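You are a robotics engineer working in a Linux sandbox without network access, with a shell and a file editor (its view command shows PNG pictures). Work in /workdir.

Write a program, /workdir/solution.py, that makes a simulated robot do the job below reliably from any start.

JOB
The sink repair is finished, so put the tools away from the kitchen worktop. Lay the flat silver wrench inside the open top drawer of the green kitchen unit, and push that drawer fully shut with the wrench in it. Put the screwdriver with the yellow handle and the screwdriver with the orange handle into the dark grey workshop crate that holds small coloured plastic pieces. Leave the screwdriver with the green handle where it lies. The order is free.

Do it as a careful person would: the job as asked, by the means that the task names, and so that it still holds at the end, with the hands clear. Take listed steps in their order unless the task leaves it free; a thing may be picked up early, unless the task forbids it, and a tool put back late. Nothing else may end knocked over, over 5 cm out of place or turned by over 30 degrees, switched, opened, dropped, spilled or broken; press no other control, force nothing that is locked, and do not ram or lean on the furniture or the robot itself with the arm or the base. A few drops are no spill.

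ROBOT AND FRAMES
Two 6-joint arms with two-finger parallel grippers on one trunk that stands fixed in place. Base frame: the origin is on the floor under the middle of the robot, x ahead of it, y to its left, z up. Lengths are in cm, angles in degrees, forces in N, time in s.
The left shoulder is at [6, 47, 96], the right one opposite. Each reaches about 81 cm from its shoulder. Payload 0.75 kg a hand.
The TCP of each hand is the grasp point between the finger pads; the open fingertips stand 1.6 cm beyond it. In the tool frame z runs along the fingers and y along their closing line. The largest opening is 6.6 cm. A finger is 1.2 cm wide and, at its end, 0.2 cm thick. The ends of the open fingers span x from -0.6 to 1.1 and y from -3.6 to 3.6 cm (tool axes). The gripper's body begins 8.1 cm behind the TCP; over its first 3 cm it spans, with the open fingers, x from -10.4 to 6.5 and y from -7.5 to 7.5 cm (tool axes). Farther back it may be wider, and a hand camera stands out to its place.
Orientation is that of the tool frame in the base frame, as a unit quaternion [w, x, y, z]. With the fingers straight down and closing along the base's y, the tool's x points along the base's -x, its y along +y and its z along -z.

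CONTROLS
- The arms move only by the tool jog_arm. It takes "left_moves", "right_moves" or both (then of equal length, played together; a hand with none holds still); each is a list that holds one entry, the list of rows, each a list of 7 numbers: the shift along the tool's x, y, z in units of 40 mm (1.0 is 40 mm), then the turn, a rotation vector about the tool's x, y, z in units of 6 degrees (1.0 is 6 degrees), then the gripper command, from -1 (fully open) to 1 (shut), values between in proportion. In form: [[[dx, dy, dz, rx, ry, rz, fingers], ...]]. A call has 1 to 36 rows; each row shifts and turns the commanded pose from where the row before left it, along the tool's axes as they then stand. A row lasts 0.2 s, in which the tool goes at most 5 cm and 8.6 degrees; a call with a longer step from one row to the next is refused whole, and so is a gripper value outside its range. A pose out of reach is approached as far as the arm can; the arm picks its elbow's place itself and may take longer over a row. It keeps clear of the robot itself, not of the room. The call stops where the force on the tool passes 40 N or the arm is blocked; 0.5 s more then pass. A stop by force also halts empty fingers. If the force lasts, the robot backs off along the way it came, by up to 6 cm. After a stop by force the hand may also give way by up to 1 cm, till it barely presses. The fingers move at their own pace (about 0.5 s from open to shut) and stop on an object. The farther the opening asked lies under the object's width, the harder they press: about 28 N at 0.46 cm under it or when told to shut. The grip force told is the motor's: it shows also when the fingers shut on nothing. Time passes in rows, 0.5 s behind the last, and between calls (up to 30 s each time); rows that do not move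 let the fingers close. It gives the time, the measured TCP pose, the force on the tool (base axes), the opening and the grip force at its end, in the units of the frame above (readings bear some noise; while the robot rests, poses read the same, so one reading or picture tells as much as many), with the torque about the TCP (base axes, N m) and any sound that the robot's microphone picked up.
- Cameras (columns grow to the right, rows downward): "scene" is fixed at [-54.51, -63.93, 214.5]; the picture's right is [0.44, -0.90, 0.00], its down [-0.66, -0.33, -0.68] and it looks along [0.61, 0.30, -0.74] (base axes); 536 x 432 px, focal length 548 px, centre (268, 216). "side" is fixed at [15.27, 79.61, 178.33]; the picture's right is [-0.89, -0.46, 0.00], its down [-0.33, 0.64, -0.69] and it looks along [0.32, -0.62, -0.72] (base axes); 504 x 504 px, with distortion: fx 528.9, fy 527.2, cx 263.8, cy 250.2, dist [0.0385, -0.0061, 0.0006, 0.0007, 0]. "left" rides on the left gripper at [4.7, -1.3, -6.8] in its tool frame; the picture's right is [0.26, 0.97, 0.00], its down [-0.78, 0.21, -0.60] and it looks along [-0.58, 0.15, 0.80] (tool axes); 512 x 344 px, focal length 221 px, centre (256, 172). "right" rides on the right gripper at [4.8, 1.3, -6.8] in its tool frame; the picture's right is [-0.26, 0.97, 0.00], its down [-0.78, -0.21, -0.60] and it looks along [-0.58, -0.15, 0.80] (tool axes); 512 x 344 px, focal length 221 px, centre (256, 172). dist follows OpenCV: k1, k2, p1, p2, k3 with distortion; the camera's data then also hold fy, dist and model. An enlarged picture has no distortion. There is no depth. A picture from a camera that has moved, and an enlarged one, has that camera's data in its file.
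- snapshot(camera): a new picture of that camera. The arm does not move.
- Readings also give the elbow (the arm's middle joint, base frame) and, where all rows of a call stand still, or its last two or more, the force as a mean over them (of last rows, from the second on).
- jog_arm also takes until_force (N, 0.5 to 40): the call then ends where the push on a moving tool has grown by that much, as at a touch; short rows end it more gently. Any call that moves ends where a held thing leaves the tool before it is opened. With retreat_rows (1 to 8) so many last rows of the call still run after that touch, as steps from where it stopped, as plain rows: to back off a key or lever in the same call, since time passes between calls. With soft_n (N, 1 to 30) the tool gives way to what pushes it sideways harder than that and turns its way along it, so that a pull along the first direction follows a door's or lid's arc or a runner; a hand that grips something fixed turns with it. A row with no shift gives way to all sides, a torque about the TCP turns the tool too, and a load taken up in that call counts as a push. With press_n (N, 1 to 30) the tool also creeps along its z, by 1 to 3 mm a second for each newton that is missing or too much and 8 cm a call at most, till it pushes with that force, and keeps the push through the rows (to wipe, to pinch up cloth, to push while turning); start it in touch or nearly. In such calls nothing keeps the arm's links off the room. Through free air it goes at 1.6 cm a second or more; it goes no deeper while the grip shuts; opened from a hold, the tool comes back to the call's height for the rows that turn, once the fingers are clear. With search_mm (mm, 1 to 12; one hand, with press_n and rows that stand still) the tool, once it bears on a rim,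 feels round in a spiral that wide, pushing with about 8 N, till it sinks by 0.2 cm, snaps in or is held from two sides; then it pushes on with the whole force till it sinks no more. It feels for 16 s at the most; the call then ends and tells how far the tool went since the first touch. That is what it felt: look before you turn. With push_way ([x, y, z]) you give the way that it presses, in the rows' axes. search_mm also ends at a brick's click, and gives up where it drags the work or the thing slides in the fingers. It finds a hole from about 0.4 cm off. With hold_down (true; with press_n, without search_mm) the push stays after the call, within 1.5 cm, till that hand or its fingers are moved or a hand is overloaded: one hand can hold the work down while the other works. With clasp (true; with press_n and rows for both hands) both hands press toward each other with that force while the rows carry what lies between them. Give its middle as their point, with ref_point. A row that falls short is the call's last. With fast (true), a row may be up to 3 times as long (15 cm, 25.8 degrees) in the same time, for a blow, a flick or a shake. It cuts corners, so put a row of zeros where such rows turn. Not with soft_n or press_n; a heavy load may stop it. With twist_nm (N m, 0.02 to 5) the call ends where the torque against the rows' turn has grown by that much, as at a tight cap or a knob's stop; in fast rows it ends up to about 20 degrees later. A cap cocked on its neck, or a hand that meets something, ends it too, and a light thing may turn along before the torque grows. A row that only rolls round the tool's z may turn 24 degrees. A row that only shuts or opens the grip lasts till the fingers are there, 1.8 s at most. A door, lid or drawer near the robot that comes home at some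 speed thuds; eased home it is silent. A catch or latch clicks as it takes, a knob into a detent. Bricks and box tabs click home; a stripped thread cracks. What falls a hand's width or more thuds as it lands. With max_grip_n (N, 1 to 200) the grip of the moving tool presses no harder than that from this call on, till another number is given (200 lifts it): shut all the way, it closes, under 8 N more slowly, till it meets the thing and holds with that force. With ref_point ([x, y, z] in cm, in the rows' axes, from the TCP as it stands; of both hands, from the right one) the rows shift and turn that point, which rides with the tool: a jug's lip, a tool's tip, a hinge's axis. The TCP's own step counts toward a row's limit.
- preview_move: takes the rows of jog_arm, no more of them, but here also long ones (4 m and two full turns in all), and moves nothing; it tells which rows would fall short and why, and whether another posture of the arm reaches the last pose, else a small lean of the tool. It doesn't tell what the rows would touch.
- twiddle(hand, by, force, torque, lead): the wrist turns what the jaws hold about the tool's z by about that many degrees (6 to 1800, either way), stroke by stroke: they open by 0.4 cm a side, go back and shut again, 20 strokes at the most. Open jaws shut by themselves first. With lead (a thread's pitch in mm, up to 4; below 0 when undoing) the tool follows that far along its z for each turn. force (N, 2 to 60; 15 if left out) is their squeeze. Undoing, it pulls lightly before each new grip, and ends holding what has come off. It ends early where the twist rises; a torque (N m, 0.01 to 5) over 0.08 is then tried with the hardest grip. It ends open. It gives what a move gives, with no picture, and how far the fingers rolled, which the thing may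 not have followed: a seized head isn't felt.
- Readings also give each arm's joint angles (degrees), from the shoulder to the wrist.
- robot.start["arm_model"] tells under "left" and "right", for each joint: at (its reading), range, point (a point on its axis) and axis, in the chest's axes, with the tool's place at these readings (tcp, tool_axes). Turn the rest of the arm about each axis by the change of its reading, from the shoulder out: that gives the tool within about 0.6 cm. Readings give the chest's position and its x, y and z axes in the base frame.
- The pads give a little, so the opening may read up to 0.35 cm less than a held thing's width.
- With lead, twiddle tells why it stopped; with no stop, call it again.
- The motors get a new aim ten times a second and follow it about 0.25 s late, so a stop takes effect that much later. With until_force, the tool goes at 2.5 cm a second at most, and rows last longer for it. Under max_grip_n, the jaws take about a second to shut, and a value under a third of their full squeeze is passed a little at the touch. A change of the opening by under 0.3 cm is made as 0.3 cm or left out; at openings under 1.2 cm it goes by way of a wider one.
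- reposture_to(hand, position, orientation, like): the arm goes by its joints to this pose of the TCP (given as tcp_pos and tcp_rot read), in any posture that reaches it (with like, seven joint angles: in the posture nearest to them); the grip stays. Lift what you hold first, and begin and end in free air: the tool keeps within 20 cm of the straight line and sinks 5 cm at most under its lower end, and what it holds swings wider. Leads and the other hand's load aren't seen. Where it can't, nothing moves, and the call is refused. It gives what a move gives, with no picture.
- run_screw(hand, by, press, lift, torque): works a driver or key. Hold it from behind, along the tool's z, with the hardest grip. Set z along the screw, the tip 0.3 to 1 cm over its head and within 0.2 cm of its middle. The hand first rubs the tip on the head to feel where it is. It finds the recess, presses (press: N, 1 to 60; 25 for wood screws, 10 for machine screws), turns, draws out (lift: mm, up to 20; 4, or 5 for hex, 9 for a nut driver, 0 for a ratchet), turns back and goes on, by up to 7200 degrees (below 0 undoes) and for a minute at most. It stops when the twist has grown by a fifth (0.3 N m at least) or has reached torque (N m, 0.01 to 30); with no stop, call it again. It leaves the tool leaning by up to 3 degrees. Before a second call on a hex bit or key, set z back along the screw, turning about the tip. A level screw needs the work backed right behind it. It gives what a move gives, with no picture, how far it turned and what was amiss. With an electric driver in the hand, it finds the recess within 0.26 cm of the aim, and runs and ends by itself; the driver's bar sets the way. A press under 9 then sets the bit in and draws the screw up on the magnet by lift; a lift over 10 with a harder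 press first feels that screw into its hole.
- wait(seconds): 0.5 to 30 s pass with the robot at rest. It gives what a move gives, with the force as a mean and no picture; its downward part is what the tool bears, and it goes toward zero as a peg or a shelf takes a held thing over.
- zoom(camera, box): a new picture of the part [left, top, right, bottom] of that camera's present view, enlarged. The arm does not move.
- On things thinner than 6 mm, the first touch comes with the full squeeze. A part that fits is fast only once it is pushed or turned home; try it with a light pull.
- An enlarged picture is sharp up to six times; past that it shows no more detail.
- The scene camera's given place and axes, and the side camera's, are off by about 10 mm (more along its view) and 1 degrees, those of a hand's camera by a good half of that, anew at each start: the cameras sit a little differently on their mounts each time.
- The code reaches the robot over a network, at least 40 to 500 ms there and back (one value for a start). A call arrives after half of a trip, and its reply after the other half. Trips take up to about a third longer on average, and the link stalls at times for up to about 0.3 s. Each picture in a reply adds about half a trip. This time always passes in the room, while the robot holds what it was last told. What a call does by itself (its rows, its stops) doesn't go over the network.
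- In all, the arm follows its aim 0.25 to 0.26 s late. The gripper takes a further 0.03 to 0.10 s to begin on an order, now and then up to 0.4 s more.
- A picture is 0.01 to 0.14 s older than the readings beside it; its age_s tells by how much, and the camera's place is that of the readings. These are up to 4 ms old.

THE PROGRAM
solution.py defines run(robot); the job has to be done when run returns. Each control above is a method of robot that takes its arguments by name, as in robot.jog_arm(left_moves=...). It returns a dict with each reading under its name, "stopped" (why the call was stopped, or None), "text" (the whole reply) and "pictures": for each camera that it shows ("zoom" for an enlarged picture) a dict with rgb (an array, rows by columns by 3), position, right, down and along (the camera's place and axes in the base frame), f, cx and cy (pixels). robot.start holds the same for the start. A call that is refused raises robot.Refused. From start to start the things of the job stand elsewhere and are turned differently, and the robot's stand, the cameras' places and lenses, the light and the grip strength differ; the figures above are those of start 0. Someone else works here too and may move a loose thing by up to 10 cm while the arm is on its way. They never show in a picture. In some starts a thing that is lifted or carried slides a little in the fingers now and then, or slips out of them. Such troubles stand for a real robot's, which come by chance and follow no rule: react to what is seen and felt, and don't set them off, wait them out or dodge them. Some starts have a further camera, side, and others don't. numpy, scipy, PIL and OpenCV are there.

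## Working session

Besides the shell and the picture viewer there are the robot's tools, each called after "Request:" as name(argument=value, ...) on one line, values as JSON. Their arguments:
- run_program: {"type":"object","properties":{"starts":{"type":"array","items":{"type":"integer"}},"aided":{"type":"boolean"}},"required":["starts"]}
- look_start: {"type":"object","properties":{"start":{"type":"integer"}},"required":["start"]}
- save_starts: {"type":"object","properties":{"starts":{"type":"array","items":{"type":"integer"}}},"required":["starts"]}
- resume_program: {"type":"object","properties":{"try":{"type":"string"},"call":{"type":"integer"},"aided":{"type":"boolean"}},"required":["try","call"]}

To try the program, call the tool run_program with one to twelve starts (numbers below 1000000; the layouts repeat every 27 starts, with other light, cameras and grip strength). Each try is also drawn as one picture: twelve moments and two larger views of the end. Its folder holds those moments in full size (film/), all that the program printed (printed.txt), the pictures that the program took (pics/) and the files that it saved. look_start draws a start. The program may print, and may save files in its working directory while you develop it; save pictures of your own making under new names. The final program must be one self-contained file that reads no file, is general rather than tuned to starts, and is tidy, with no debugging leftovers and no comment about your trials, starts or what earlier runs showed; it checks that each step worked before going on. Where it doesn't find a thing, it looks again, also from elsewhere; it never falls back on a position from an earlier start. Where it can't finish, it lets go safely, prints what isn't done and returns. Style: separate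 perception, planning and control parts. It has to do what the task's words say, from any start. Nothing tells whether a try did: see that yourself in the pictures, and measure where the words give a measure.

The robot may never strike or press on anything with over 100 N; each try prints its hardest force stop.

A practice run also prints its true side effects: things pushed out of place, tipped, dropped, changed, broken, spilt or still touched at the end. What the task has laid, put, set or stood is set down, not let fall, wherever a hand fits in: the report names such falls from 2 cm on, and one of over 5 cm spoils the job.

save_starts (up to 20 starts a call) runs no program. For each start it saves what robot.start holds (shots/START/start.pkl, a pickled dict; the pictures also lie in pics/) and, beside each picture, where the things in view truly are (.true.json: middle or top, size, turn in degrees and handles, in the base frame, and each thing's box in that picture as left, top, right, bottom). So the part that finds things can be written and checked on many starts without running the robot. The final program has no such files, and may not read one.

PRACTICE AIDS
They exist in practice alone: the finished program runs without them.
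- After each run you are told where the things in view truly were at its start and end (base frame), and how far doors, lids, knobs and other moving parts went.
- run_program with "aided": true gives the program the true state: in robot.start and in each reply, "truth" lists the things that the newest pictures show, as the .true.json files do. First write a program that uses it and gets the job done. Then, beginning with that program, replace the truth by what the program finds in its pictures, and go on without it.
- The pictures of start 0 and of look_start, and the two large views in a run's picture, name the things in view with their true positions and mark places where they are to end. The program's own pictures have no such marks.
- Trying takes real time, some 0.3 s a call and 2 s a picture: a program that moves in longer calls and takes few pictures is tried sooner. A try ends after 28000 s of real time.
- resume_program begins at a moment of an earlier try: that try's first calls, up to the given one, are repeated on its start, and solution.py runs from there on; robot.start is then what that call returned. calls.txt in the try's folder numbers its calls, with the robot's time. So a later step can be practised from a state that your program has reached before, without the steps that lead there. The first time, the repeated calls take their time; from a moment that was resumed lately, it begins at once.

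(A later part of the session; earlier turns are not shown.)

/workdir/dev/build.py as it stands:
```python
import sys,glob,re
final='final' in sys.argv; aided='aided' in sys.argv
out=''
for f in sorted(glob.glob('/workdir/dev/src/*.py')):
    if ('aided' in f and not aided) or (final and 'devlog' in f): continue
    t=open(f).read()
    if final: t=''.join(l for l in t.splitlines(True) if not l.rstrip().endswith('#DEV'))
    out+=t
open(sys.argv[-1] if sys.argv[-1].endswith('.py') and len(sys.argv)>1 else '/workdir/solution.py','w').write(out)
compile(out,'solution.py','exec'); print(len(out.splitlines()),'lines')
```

```bash
cd /workdir && ls dev dev/src && wc -l dev/src/*.py && python3 dev/build.py && wc -l solution.py && cat dev/src/00_head.py && cat dev/src/20_planning.py
```

```text
dev:
base.py
build.py
chk.py
e1.py
e2.py
e3.py
e4.py
e5.py
e6.py
ed.py
exp.py
fin.py
g.png
grid.py
lg.py
lib.py
lib_old.py
m1.png
m2.png
m3.png
manh.py
map.py
mk.py
mk2.py
mk3.py
mkscene.py
mont.py
old_aided.py
pv.py
rect.py
rp.py
scene.pkl
src
src_v1
src_v2
summ.py
t1.py
t2.py
t3.py
t_col.py
t_crate.py
t_fp.py
t_hand.py
t_plan.py
t_plan2.py
t_push.py
t_push2.py
t_route.py
t_scene.py
t_sd.py
t_sd2.py
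t_show.py
t_w.py
truth.py
vis.py
x_drop.py
x_drop2.py
x_drop3.py
x_drop4.py
x_out.py
x_set.py

dev/src:
00_head.py
01_devlog.py
10_views.py
12_finders.py
20_planning.py
30_control.py
40_job.py
  187 dev/src/00_head.py
   19 dev/src/01_devlog.py
  152 dev/src/10_views.py
  280 dev/src/12_finders.py
  528 dev/src/20_planning.py
  161 dev/src/30_control.py
  541 dev/src/40_job.py
 1868 total
1868 lines
1868 solution.py
"""Put the tools away: the wrench into the drawer, two screwdrivers into the crate.

The file has four parts: perception (pictures to places), planning (places to hand poses),
control (hand poses to robot calls) and the job, which strings them together.
Lengths are in cm and angles in degrees, in the base frame unless said otherwise.
"""
from contextlib import suppress
from dataclasses import dataclass, replace
from functools import partial
from itertools import product

import cv2
import numpy as np
from scipy import ndimage
from scipy.spatial.transform import Rotation

# Sizes of the furniture and the things.
WORKTOP = 91.0                  # height of the worktop
SLAB = 3.0                      # its thickness
STRIP = 9.0                     # from its edge to the raised rim of the sink
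LANE = 5.5                      # from its edge to where a falling thing is least likely to be lost
DRAWER_TOP, DRAWER_FLOOR = 87.6, 76.8
DRAWER_WIDTH, PANEL = 60.0, 1.9  # width and thickness of the drawer's front
DRAWER_WALL = 3.5               # from the drawer's outside to its inside
PULL_HEIGHT, PULL_LENGTH = 80.5, 20.0
RECESS = 4.5                    # how far the shut front stands behind the worktop's edge
CRATE_SIZE, CRATE_RIM, CRATE_FLOOR = np.array([40.0, 30.0]), 103.1, 91.5
CRATE_TAPER, PIECE_HEIGHT = 0.5, 2.4
WRENCH_LENGTH, WRENCH_WIDTH, WRENCH_HEAD, WRENCH_THICKNESS = 21.1, 1.35, 2.3, 0.6
HANDLE_LENGTH, HANDLE_RADIUS = 9.0, 1.08
COLLAR_LENGTH, COLLAR_RADIUS, SHAFT_LENGTH = 2.1, 0.85, 6.9
BALANCE = -1.1                  # from the handle's middle to where a screwdriver balances

# Sizes of the robot.
FULL_OPENING, FINGERTIP = 6.6, 1.6
SAG = np.array([0.0, 0.0, -0.4])  # the loaded joints leave the hand this far from its reading
STAND_FRONT, STAND_SIDE, STAND_TOP = 18.0, 61.0, 84.0

UP = np.array([0.0, 0.0, 1.0])
AHEAD = np.array([1.0, 0.0, 0.0])


class Setback(Exception):
    """A step did not work out; the job may look again and retry."""
    weight = 1  # how many of a step's tries it uses up


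class OutOfReach(Setback):
    """No pose or way serves the purpose."""
    weight = 2


class Missing(Setback):
    """A thorough search has not shown the thing."""
    weight = 3


class Dropped(Setback):
    """The held thing has left the fingers of this hand."""

    def __init__(self, hand):
        super().__init__("it slipped out of the fingers")
        self.hand = hand


def heading_vector(heading):
    """Level unit vector(s) pointing along a heading."""
    angle = np.radians(heading)
    return np.stack([np.cos(angle), np.sin(angle), np.zeros_like(angle)], axis=-1)


def heading_of(vector):
    return np.degrees(np.arctan2(vector[..., 1], vector[..., 0]))


def wrap(angle, period=360.0):
    return (angle + period / 2) % period - period / 2


def length(vector):
    return np.linalg.norm(vector, axis=-1)


def unit(vector):
    return vector / length(vector)[..., None]


def combinations(*axes):
    """Every combination of the given values, as one flat array for each axis."""
    return [grid.ravel() for grid in np.meshgrid(*axes, indexing="ij")]


def box_points(xs, ys, zs):
    return np.stack(combinations(xs, ys, zs), axis=-1)


def box_corners(size, height, taper=0.0):
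    """Of a box that stands on the origin: the top corners anticlockwise, then those under them."""
    signs = np.array([[1, -1], [1, 1], [-1, 1], [-1, -1]])
    half = np.array(size) / 2
    return np.block([[signs * half, np.full((4, 1), height)], [signs * (half - taper), np.zeros((4, 1))]])


def placed(points, middles, headings):
    """A thing's own points at each of a batch of places and headings."""
    along, across = heading_vector(headings)[:, None], heading_vector(headings + 90)[:, None]
    return middles[:, None] + points[:, :1] * along + points[:, 1:2] * across + points[:, 2:] * UP


CRATE_CORNERS = box_corners(CRATE_SIZE, CRATE_RIM - WORKTOP, CRATE_TAPER)


@dataclass
class Thing:
    """Something that lies level. A screwdriver's middle is that of its handle,
    and its heading points from the blade to the butt."""
    middle: np.ndarray
    heading: float
    score: float = 1.0

    @property
    def axes(self):
        return Rotation.from_euler("z", self.heading, degrees=True).as_matrix()

    def to_world(self, points):
        return self.middle + points @ self.axes.T

    def to_own(self, points):
        return (points - self.middle) @ self.axes


@dataclass
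class Drawer:
    front: float    # x of the front's outer face
    middle: float   # y of its middle


@dataclass
class Zone:
    """A level rectangle in which to look for a thing, and about which heading it has if known."""
    low: np.ndarray     # least x and y
    high: np.ndarray
    height: float
    heading: float = None
    admits: object = None   # points -> whether they count, where not all of the rectangle does

    @classmethod
    def around(cls, point, reach, height, heading=None, admits=None):
        return cls(point[:2] - reach, point[:2] + reach, height, heading, admits)

    @property
    def doubt(self):
        """How much hidden parts count against a fit: little where the thing was seen before."""
        return 0.5 if self.heading is None else 0.1

    def holds(self, points):
        inside = ((points[..., :2] >= self.low) & (points[..., :2] <= self.high)).all(-1)
        return inside if self.admits is None else inside & self.admits(points)


@dataclass
class Pose:
    """Place and axes of a hand's TCP; both may hold a batch of poses."""
    position: np.ndarray
    rotation: np.ndarray

    def __getitem__(self, index):
        return Pose(self.position[index], self.rotation[index])

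    def shifted(self, offset):
        return Pose(self.position + offset, self.rotation)

    def carry(self, points):
        """Where points that ride with the tool are."""
        return self.position[..., None, :] + points @ np.swapaxes(self.rotation, -1, -2)

    def towards(self, goal, fractions):
        """Poses at these fractions of the straight way to the goal."""
        fractions = np.asarray(fractions, float)[:, None]
        turn = Rotation.from_matrix(self.rotation.T @ goal.rotation).as_rotvec()
        return Pose(self.position + fractions * (goal.position - self.position),
                    self.rotation @ Rotation.from_rotvec(fractions * turn).as_matrix())

    def distance(self, goal):
        """Length and angle of the way to the goal."""
        turn = Rotation.from_matrix(self.rotation.T @ goal.rotation).magnitude()
        return length(goal.position - self.position), np.degrees(turn)


# ======================================================================================
# Planning
# ======================================================================================

def attitude(heading, pitch, roll=0.0):
    """Tool axes for fingers that lean `pitch` along a heading and are rolled about it.
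    The hand camera trails the fingers, and they close across the heading."""
    angles = np.stack(np.broadcast_arrays(heading, roll, np.negative(pitch)), axis=-1)
    return Rotation.from_euler("ZXY", angles, degrees=True).as_matrix() * [-1.0, 1.0, -1.0]


def fingertip_points(opening):
    return box_points([-0.6, 0.6], [-opening / 2 - 0.2, opening / 2 + 0.2], [FINGERTIP])


def finger_points(opening):
    sections = [(-1.0, 1.4, 0.9), (-4.0, 2.2, 1.6), (-6.5, 1.6, 2.0)]
    return np.vstack([fingertip_points(opening)] + [
        box_points([-half, half], [-opening / 2 - thick, opening / 2 + thick], [z])
        for z, half, thick in sections])


GRIPPER_BODY = np.vstack([
    box_points([-2.4, 2.4], np.linspace(-7.5, 7.5, 7), [-8.1, -11.1]),      # finger rail
    box_points([-3.0, 0.0, 3.0], [-3.0, 3.0], np.arange(-13.0, -24, -2.5)),  # motor and wrist
    box_points([4.2, 6.5], [-2.3, 0.0, 2.3], [-6.5, -8.8]),                 # hand camera
    box_points([-10.4, -8.0, -5.5], [-2.3, 2.3], [-9.5, -12.0, -14.5]),     # bracket opposite
])


def gripper_points(opening):
    return np.vstack([finger_points(opening), GRIPPER_BODY])


class ArmModel:
    """Tells which poses an arm reaches, elbow up and wrist not flipped."""

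    def __init__(self, model, chest):
        points = np.array(model["point"]) + chest
        self.shoulder, elbow, wrist = points[1], points[3], points[5]
        self.upper, self.fore = length(elbow - self.shoulder), length(wrist - elbow)
        self.hand = length(np.array(model["tcp"]) + chest - wrist)
        self.limits = np.array(model["range"])
        _, upper_rise, fore_rise = self._links(wrist)
        self.shoulder_zero = model["at"][1] + np.degrees(upper_rise)
        self.elbow_zero = model["at"][3] - np.degrees(upper_rise - fore_rise)
        self.play = np.eye(3)   # turn from the tool axes as read to the true ones

    def _links(self, wrist):
        offset = wrist - self.shoulder
        span = length(offset)
        rise = np.arcsin(offset[..., 2] / span)
        spread = (self.upper ** 2 - self.fore ** 2) / span
        return (span, rise + np.arccos(np.clip((span + spread) / (2 * self.upper), -1, 1)),
                rise - np.arccos(np.clip((span - spread) / (2 * self.fore), -1, 1)))

    def bearing(self, point):
        return heading_of(point - self.shoulder)

    def reserve(self, pose):
        """How far the arm is from full stretch; negative too where a joint is near its end."""
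        axes = pose.rotation @ self.play.T
        closing, fingers = axes[..., 1], axes[..., 2]
        wrist = pose.position - SAG - self.hand * fingers
        span, upper_rise, fore_rise = self._links(wrist)
        outward = heading_vector(self.bearing(wrist))
        forearm = np.cos(fore_rise)[..., None] * outward + np.sin(fore_rise)[..., None] * UP
        level = np.cross(UP, outward)
        hinge = np.cross(forearm, fingers)
        bend = np.degrees(np.arctan2(length(hinge), np.sum(forearm * fingers, axis=-1)))

        def angle(first, second):
            return np.degrees(np.arctan2(length(np.cross(first, second)),
                                         np.sum(first * second, axis=-1)))

        joint_room = np.min([
            self.limits[1, 1] - (self.shoulder_zero - np.degrees(upper_rise)),
            self.limits[3, 1] - (self.elbow_zero + np.degrees(upper_rise - fore_rise)),
            self.limits[4, 1] - angle(hinge, level),
            self.limits[5, 1] - bend,
            self.limits[6, 1] - angle(hinge, closing),
            bend - 10], axis=0)
        return np.minimum(self.upper + self.fore - span, joint_room - 4)


LEAST_RESERVE = 0.7


def strain(reserve):
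    """Cost of working near full stretch, where the arm is least exact and feels least."""
    return np.where(reserve < LEAST_RESERVE, np.inf, (np.maximum(4.2 - reserve, 0) / 1.5) ** 2)


def outside(*gaps):
    """Distance from a box, given how far a point is beyond it along each axis."""
    return np.sqrt(sum(np.maximum(gap, 0) ** 2 for gap in gaps))


@dataclass
class Room:
    """What the hands must stay clear of."""
    edge: float                 # x of the worktop's front edge
    crate: Thing = None
    drawer: Drawer = None       # while it is open
    clutter: Clutter = None     # the pieces in the crate

    def depth_in_crate(self, points):
        """How far within the crate's walls points are, seen from above; negative outside."""
        if self.crate is None:
            return np.full(points.shape[:-1], -np.inf)
        beyond = np.abs(self.crate.to_own(points)[..., :2]) - CRATE_SIZE / 2
        return np.maximum(-beyond.max(-1), 0) - length(np.maximum(beyond, 0))

    def depth_in_drawer(self, points):
        if self.drawer is None:
            return np.full(points.shape[:-1], -np.inf)
        return np.minimum(points[..., 0] - self.drawer.front,
                          DRAWER_WIDTH / 2 - np.abs(points[..., 1] - self.drawer.middle))

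    def crowding(self, points):
        """How surely there are pieces under these points."""
        return self.clutter.at(self.crate.to_own(points))

    def wall_gaps(self, points):
        """Distances from the walls of the crate and the drawer, and from the worktop."""
        x, z = points[..., 0], points[..., 2]
        return np.array([
            outside(np.abs(self.depth_in_crate(points) - 0.4) - 0.4, z - CRATE_RIM),
            outside(np.abs(self.depth_in_drawer(points) - DRAWER_WALL / 2) - DRAWER_WALL / 2, z - DRAWER_TOP),
            outside(self.edge - x, z - WORKTOP)])

    def wall_gap(self, points, floor):
        """Least distance of each set of points from all that rises above this floor."""
        gaps = self.wall_gaps(points).min(-1)
        return gaps[0] if floor >= WORKTOP else gaps.min(0)

    def gaps(self, points):
        """Distances from each of the obstacles."""
        x, y, z = np.moveaxis(points, -1, 0)
        return np.array([*self.wall_gaps(points),
                         outside(-self.depth_in_drawer(points), z - DRAWER_FLOOR),
                         outside(self.edge + 36 - x),   # tap, bottle, jug and wall
                         outside(x - STAND_FRONT, np.abs(y) - STAND_SIDE, z - STAND_TOP)])

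    def hazard(self, points):
        """How bad it is to lose a load over these places: it may end on the floor, in the sink
        or too near a wall to be taken up again."""
        inset, height = points[..., 0] - self.edge, points[..., 2] - WORKTOP
        in_crate, in_drawer = self.depth_in_crate(points), self.depth_in_drawer(points)
        elsewhere = (5 * ramp(np.abs(inset - LANE), 0.5, 3.5) + 3 * ramp(in_crate, -9, -5)
                     + 0.25 * np.maximum(height - 5, 0))
        return np.select([in_crate > 3, (in_drawer > DRAWER_WALL) & (inset < LANE - 2)],
                         [1.0, 1 + 4 * ramp(in_drawer, 16, 10)], elsewhere)


def sample_way(*poses):
    """Closely spaced poses along straight ways through the given ones."""
    legs = []
    for start, goal in zip(poses, poses[1:]):
        far, turn = start.distance(goal)
        legs.append(start.towards(goal, np.linspace(0, 1, 2 + int(max(far / 2, turn / 8)))))
    return Pose(np.vstack([leg.position for leg in legs]), np.vstack([leg.rotation for leg in legs]))
< truncated lines 434-538 >
...t, *candidates])[:, np.isfinite(cost)]
    width, thickness = section
    if not len(cost):
        return None
    rotation = attitude(thing.heading + flip + skew, pitch, roll)
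    fingers = rotation[..., 2]
    above = -(fingertip_points(width) @ rotation[:, 2].T).min(0) - thickness / 2
    depth = above / -fingers[:, 2]
    held = thing.middle + offset[:, None] * heading_vector(thing.heading)
    poses = Pose(held - depth[:, None] * fingers, rotation)
    hovers = poses.shifted(4.0 * UP - 1.3 * heading_vector(thing.heading + flip + skew))
    cost = cost + strain(np.minimum(arm.reserve(poses), arm.reserve(hovers) + 0.5))
    order = np.argsort(cost)[:np.isfinite(cost).sum()]
    outline = gripper_points(FULL_OPENING)
    for chunk in np.array_split(order, len(order) // 500 + 1):
        gaps = [room.wall_gap(places[chunk].carry(outline), thing.middle[2]) for places in (poses, hovers)]
        for index in chunk[np.minimum(*gaps) > 1.8]:
            lean = np.radians(pitch[index])
            axis = np.array([-np.cos(lean), 0.0, np.sin(lean)]) * np.cos(np.radians(flip[index]))
            return Grasp(poses[index], hovers[index], pitch[index], skew[index], axis,
                         depth[index] * UP - offset[index] * axis, cost[index])
    return None


def plan_wrench_grasp(arm, room, wrench):
    """The thin wrench needs both fingertips down, so the hand hardly rolls."""
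    candidates = flip, skew, pitch, roll, offset = combinations(
        [0, 180], np.arange(-60, 61, 5), np.arange(0, 44, 3), [-6, -3, 0, 3, 6], np.arange(-3, 4))
    turn = wrap(wrench.heading + flip + skew - arm.bearing(wrench.middle))
    tips = wrench.middle[0] + offset * heading_vector(wrench.heading)[0]
    on_ground = (tips > room.edge + 1.5) | (wrench.middle[2] < WORKTOP)
    cost = ((skew / 8) ** 2 + (roll / 3) ** 2 + (pitch / 25) ** 2 + (offset / 1.2) ** 2
            + (turn / 90) ** 2 + np.where((np.abs(turn) < 125) & on_ground, 0, np.inf))
    return choose_grasp(arm, room, wrench, (WRENCH_WIDTH, WRENCH_THICKNESS), candidates, cost)


RAKE_OPENING = 3.5


def plan_rake(arm, room, wrench):
    """For a wrench that lies crosswise at arm's length: poses that set the parted fingertips
    down behind it and draw it nearer, or None."""
    bearing = arm.bearing(wrench.middle)
    away = bearing + wrap(wrench.heading + 90 - bearing, 180)
    pull = min(14.0, wrench.middle[0] - room.edge - LANE)
    skew, pitch, offset = combinations(np.arange(-20, 21, 5), np.arange(0, 46, 3), np.arange(-3, 4))
    rotation = attitude(away + skew, pitch)
    behind = 1.2 + RAKE_OPENING / 2 * np.abs(np.sin(np.radians(skew)))
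    tips = (wrench.middle + np.outer(offset, heading_vector(wrench.heading))
            + np.outer(behind, heading_vector(away)))
    tips[:, 2] = WORKTOP
    starts = Pose(tips - rotation @ [0.6, 0.0, FINGERTIP], rotation)
    hovers = starts.shifted(3.5 * UP - heading_vector(away))
    cost = ((skew / 10) ** 2 + (pitch / 40) ** 2 + (offset / 1.5) ** 2
            + strain(np.minimum(arm.reserve(starts), arm.reserve(hovers) + 0.5)))
    best = np.argmin(cost)
    if pull < 2 or not np.isfinite(cost[best]):
        return None
    return hovers[best], starts[best], starts[best].shifted(-pull * heading_vector(away + skew[best]))


def plan_screwdriver_grasp(arm, room, screwdriver):
    """Fingers over the worktop and near where the screwdriver balances. The farther off the
    crate is from this arm, the more they lean, which gives the hand more reach."""
    lean = np.interp(length((room.crate.middle - arm.shoulder)[:2]), [60, 70], [30, 42])
    candidates = flip, skew, pitch, roll, offset = combinations(
        [0, 180], np.arange(-40, 41, 4), np.arange(0, 43, 3), np.arange(-18, 19, 3),
        BALANCE + np.array([-2, -1, 0, 0.3, 0.6, 1, 1.5, 2.5, 4]))
    turn = wrap(screwdriver.heading + flip + skew - arm.bearing(screwdriver.middle))
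    inset = screwdriver.middle[0] + offset * heading_vector(screwdriver.heading)[0] - room.edge
    cost = ((skew / 9) ** 2 + (roll / 8) ** 2 + ((pitch - lean) / 12) ** 2 + (offset - BALANCE) ** 2
            + np.maximum(1.2 - inset, 0) ** 2 + np.where((np.abs(turn) < 125) & (inset > 0.5), 0, np.inf))
    return choose_grasp(arm, room, screwdriver, [2 * HANDLE_RADIUS] * 2, candidates, cost)


def rod_points(grasp, stations, radius):
    """Outline of a held rod in tool axes; stations count from its middle along its heading."""
    across = np.array([0.0, 1.0, 0.0])
    ring = np.array([across, -across, np.cross(grasp.axis, across), np.cross(across, grasp.axis)])
    axis = grasp.middle + np.outer(stations, grasp.axis)
    return (axis[:, None] + radius * ring).reshape(-1, 3)


def held_wrench_points(grasp):
    return rod_points(grasp, np.linspace(-0.5, 0.5, 9) * WRENCH_LENGTH, WRENCH_THICKNESS / 2)


def held_screwdriver_points(grasp):
    shaft = -HANDLE_LENGTH / 2 - COLLAR_LENGTH - np.linspace(0, SHAFT_LENGTH, 5)
    return np.vstack([rod_points(grasp, np.linspace(-0.5, 0.5, 5) * HANDLE_LENGTH, HANDLE_RADIUS),
                      rod_points(grasp, shaft, 0.3)])


def resting_poses(grasp, middle, rotation, outline, surface):
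    """Hand poses with the held thing's middle over `middle` and the lowest point on a surface."""
    position = middle - rotation @ grasp.middle
    position[..., 2] = surface - (rotation[..., 2, :] @ outline.T).min(-1)
    return Pose(position, rotation)


DEEPEST = STRIP - HANDLE_LENGTH / 2 - 0.6   # inset of a handle that lies flat before the sink


def plan_draw_in(arm, room, pose, grasp):
    """Where to slide a screwdriver that lies on the brink, so that it is lifted well inside it."""
    wanted = max(room.edge + DEEPEST - pose.carry(grasp.middle[None])[0, 0], 0)
    ahead, aside = combinations(np.linspace(wanted, 0, 6), np.arange(-8, 9.0))
    poses = pose.shifted(np.stack([ahead, aside, 0 * ahead], axis=-1))
    gap = room.wall_gap(poses.carry(gripper_points(2 * HANDLE_RADIUS)), WORKTOP)
    cost = (2 * (wanted - ahead) + np.abs(aside) / 5 + np.maximum(4 - gap, 0) ** 2
            + np.minimum(strain(arm.reserve(poses.shifted(2 * AHEAD))), 20))
    return Pose(poses.position[np.argmin(cost)], pose.rotation)


def plan_relay(giver, taker, room, grasp):
    """Where on the front strip the one hand should leave its screwdriver for the other to take."""
    flip = 0 if grasp.axis[0] < 0 else 180
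    outline = np.vstack([held_screwdriver_points(grasp), fingertip_points(2 * HANDLE_RADIUS)])
    between = (giver.shoulder[1] + taker.shoulder[1]) / 2
    roll = np.arange(-35, 36, 5.0)
    options = []
    for aside, back, heading in product(range(-2, 15, 2), [0, 0.7, 1.4], [-10, 0, 10]):
        middle = np.array([room.edge + DEEPEST - back, between + aside, WORKTOP + HANDLE_RADIUS])
        poses = resting_poses(grasp, middle, attitude(heading + flip, grasp.pitch, roll), outline, WORKTOP)
        cost = strain(giver.reserve(poses.shifted(2.5 * UP))) + (roll / 20) ** 2 + back ** 2
        cost[room.wall_gap(poses.carry(gripper_points(4.0)), WORKTOP) < 3] = np.inf
        options.append((cost.min(), Thing(middle, heading), poses[np.argmin(cost)]))
    best_cost, best = np.inf, None
    for cost, laid, pose in sorted(options, key=lambda option: option[0]):
        next_grasp = plan_screwdriver_grasp(taker, room, laid) if cost < best_cost else None
        if next_grasp is not None and cost + next_grasp.cost < best_cost:
            best_cost, best = cost + next_grasp.cost, pose
    if best is None:
        raise OutOfReach("there is no place that both hands reach")
    return best


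def plan_crate_entry(arm, room, rest, outline):
    """A pose over the rim from which the hand goes straight to `rest` without touching a wall."""
    outward = heading_vector(arm.bearing(rest.position))
    best_cost, best = np.inf, None
    for back, lean in product([0, 3, 6, 9], [0, 6, 12, 18, 24]):
        tilt = Rotation.from_rotvec(np.cross(outward, UP) * lean, degrees=True).as_matrix()
        top = Pose(rest.position - back * outward, tilt @ rest.rotation)
        top = top.shifted((CRATE_RIM + 3.8 - top.carry(outline)[:, 2].min()) * UP)
        way = sample_way(top, rest.shifted(3 * UP), rest)
        gap = room.wall_gap(way.carry(outline), CRATE_FLOOR).min()
        cost = (strain(arm.reserve(way).min()) + (lean / 15) ** 2 + (back / 8) ** 2
                + (np.inf if gap < 0.8 else 2 * max(3 - gap, 0) ** 2))
        if cost < best_cost:
            best_cost, best = cost, top
    return best_cost, best


def plan_crate_placement(arm, room, grasp):
    """Poses over the crate and on its floor, with the screwdriver as clear of the pieces
    as can be had, and so level that it hardly falls even if a piece props up one end."""
    crate, grip = room.crate, 2 * HANDLE_RADIUS
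    flip = 0 if grasp.axis[0] < 0 else 180
    half = CRATE_SIZE / 2 - 4
    along, across, turn = combinations(np.arange(-half[0], half[0] + 0.1),
                                       np.arange(-half[1], half[1] + 0.1), np.arange(-100, 101, 10))
    middle = crate.to_world(np.stack([along, across, 0 * along], axis=-1))
    heading = arm.bearing(middle) + turn + flip

    def footprint(stations, sides):
        return placed(box_points(stations, sides, [0.0]), middle, heading)

    blade = -HANDLE_LENGTH / 2 - COLLAR_LENGTH - SHAFT_LENGTH
    fits = (room.depth_in_crate(footprint([blade, HANDLE_LENGTH / 2], [0.0])) > 2).all(-1)
    near = length((middle - arm.shoulder)[:, :2]) < arm.upper + arm.fore + arm.hand - 4
    middle, heading = middle[fits & near], heading[fits & near]
    if not len(middle):
        raise OutOfReach("the crate is out of reach")
    held_at = -grasp.middle @ grasp.axis
    under_handle, under_fingers, under_shaft, round_butt = (
        room.crowding(footprint(stations, sides)).mean(-1) for stations, sides in [
            (np.linspace(-6.5, 4.5, 9), [-0.8, 0.8]), ([held_at - 0.5, held_at + 1.5], [-1.8, 1.8]),
            (np.linspace(blade, -7, 5), [0.0]), ([3.5, 5.5], [-1.0, 1.0])])
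    crowding = 16 * under_handle + 8 * under_fingers + 4 * under_shaft
    propped = np.minimum(2 * (under_fingers + round_butt), 1.0)

    spot, roll, raised = combinations(np.arange(len(middle)), np.arange(-32, 33, 8), [0, 6, 12, 17])
    rotation = attitude(heading[spot] - flip, grasp.pitch - raised, roll)
    low_parts = np.vstack([held_screwdriver_points(grasp), fingertip_points(grip + 1)])
    poses = resting_poses(grasp, middle[spot], rotation, low_parts, CRATE_FLOOR)
    centre = poses.carry((grasp.middle - HANDLE_LENGTH / 2 * grasp.axis)[None])[:, 0]
    fall = centre[:, 2] - CRATE_FLOOR - HANDLE_RADIUS + PIECE_HEIGHT * propped[spot]
    cost = (crowding[spot] + (roll / 25) ** 2 + (raised / 12) ** 2 + 0.1 * fall ** 4
            + strain(arm.reserve(poses.shifted(2.5 * UP))))
    outline = np.vstack([held_screwdriver_points(grasp), gripper_points(grip + 1)])
    order = np.argsort(cost)[:min(np.isfinite(cost).sum(), 24000)]
    for chunk in np.array_split(order, len(order) // 2000 + 1):
        gap = room.wall_gap(poses[chunk].carry(outline), CRATE_FLOOR)
        headroom = poses[chunk].carry(GRIPPER_BODY)[..., 2].min(-1) - CRATE_FLOOR - PIECE_HEIGHT
        cost[chunk] += np.where((gap < 0.9) | (headroom < 0.2), np.inf,
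                                np.maximum(3.5 - gap, 0) ** 2 + 2 * np.maximum(1.5 - headroom, 0) ** 2)
    best_cost, best = np.inf, None
    for index in order[np.argsort(cost[order])][:150]:
        if cost[index] >= best_cost:
            break
        entry_cost, entry = plan_crate_entry(arm, room, poses[index], outline)
        if cost[index] + entry_cost < best_cost:
            best_cost, best = cost[index] + entry_cost, (entry, poses[index])
            chosen = index  #DEV
    if best is None:
        raise OutOfReach("there is no place in the crate that the hand reaches")
    LOG('crate placement', best_cost, best[0].position, best[1].position, arm.reserve(best[0]), arm.reserve(best[1]), 'fall', fall[chosen], 'raised', raised[chosen], 'roll', roll[chosen], 'crowding', crowding[spot[chosen]])  #DEV
    return best


def plan_drawer_placement(arm, room, grasp):
    """Poses over the drawer and on its floor, with the wrench well inside it."""
    drawer = room.drawer
    heading, x, y = combinations(np.arange(-130, 131, 10),
                                 (drawer.front + DRAWER_WALL + room.edge) / 2 + np.arange(-4, 5, 2),
                                 drawer.middle + np.arange(-16, 17, 4))
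    middle = np.stack([x, y, np.zeros_like(x)], axis=-1)
    low_parts = np.vstack([held_wrench_points(grasp), fingertip_points(WRENCH_WIDTH)])
    rests = resting_poses(grasp, middle, attitude(heading, grasp.pitch), low_parts, DRAWER_FLOOR)
    tops = rests.shifted((WORKTOP + 4 - DRAWER_FLOOR) * UP)
    outline = np.vstack([low_parts, gripper_points(WRENCH_WIDTH + 1)])
    gap = np.min([room.wall_gap(rests.shifted(rise * UP).carry(outline), DRAWER_FLOOR)
                  for rise in (0, 4, 8, 12)], axis=0)
    cost = (strain(np.minimum(arm.reserve(rests), arm.reserve(tops)) - 1)
            + np.where(gap < 2.5, np.inf, np.maximum(5.5 - gap, 0) ** 2)
            + length(middle - grasp.pose.position * [1, 1, 0]) / 15
            + ((heading - heading_of(grasp.pose.rotation @ -AHEAD)) / 100) ** 2
            + (wrap(heading - arm.bearing(middle)) / 90) ** 2)
    best = np.argmin(cost)
    if not np.isfinite(cost[best]):
        raise OutOfReach("the drawer is out of reach")
    LOG('drawer placement', cost[best], heading[best], middle[best], gap[best])  #DEV
    return tops[best], rests[best]


def plan_drawer_push(arm, room):
    """Poses above and before the drawer's front, and where the push should end. The shut
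    fingertips bear beside the pull and end lying flat enough to pass under the worktop."""
    drawer = room.drawer

    def pushing(x, y, heading, pitch):
        rotation = attitude(heading, pitch)
        return Pose(np.array([x, y, PULL_HEIGHT - 1]) - rotation @ (FINGERTIP * UP), rotation)

    best_cost, best = np.inf, None
    for side, heading, pitch, last_pitch in product([-1, 1], [15, 8, 0, -8, -15], [40, 52, 65], [65, 69, 73]):
        y = drawer.middle + side * (PULL_LENGTH / 2 + 5)
        before = pushing(drawer.front - 4.0, y, heading, pitch)
        above = before.shifted((DRAWER_TOP + 8 - PULL_HEIGHT) * UP)
        home = pushing(room.edge + RECESS, y, heading, last_pitch)
        reserve = arm.reserve(sample_way(above, before, home)).min()
        stand_gap = Room(np.inf).gaps(sample_way(above, before).carry(gripper_points(0.0))).min()
        cost = (strain(reserve) + max(7 - reserve, 0) / 2 + abs(heading) / 15 + (65 - pitch) / 20
                + (73 - last_pitch) / 8 + (np.inf if stand_gap < 4 else max(8 - stand_gap, 0)))
        if cost < best_cost:
            best_cost, best = cost, (above, before, home)
    if best is None:
        raise OutOfReach("the drawer's front is out of reach")
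    return best
```

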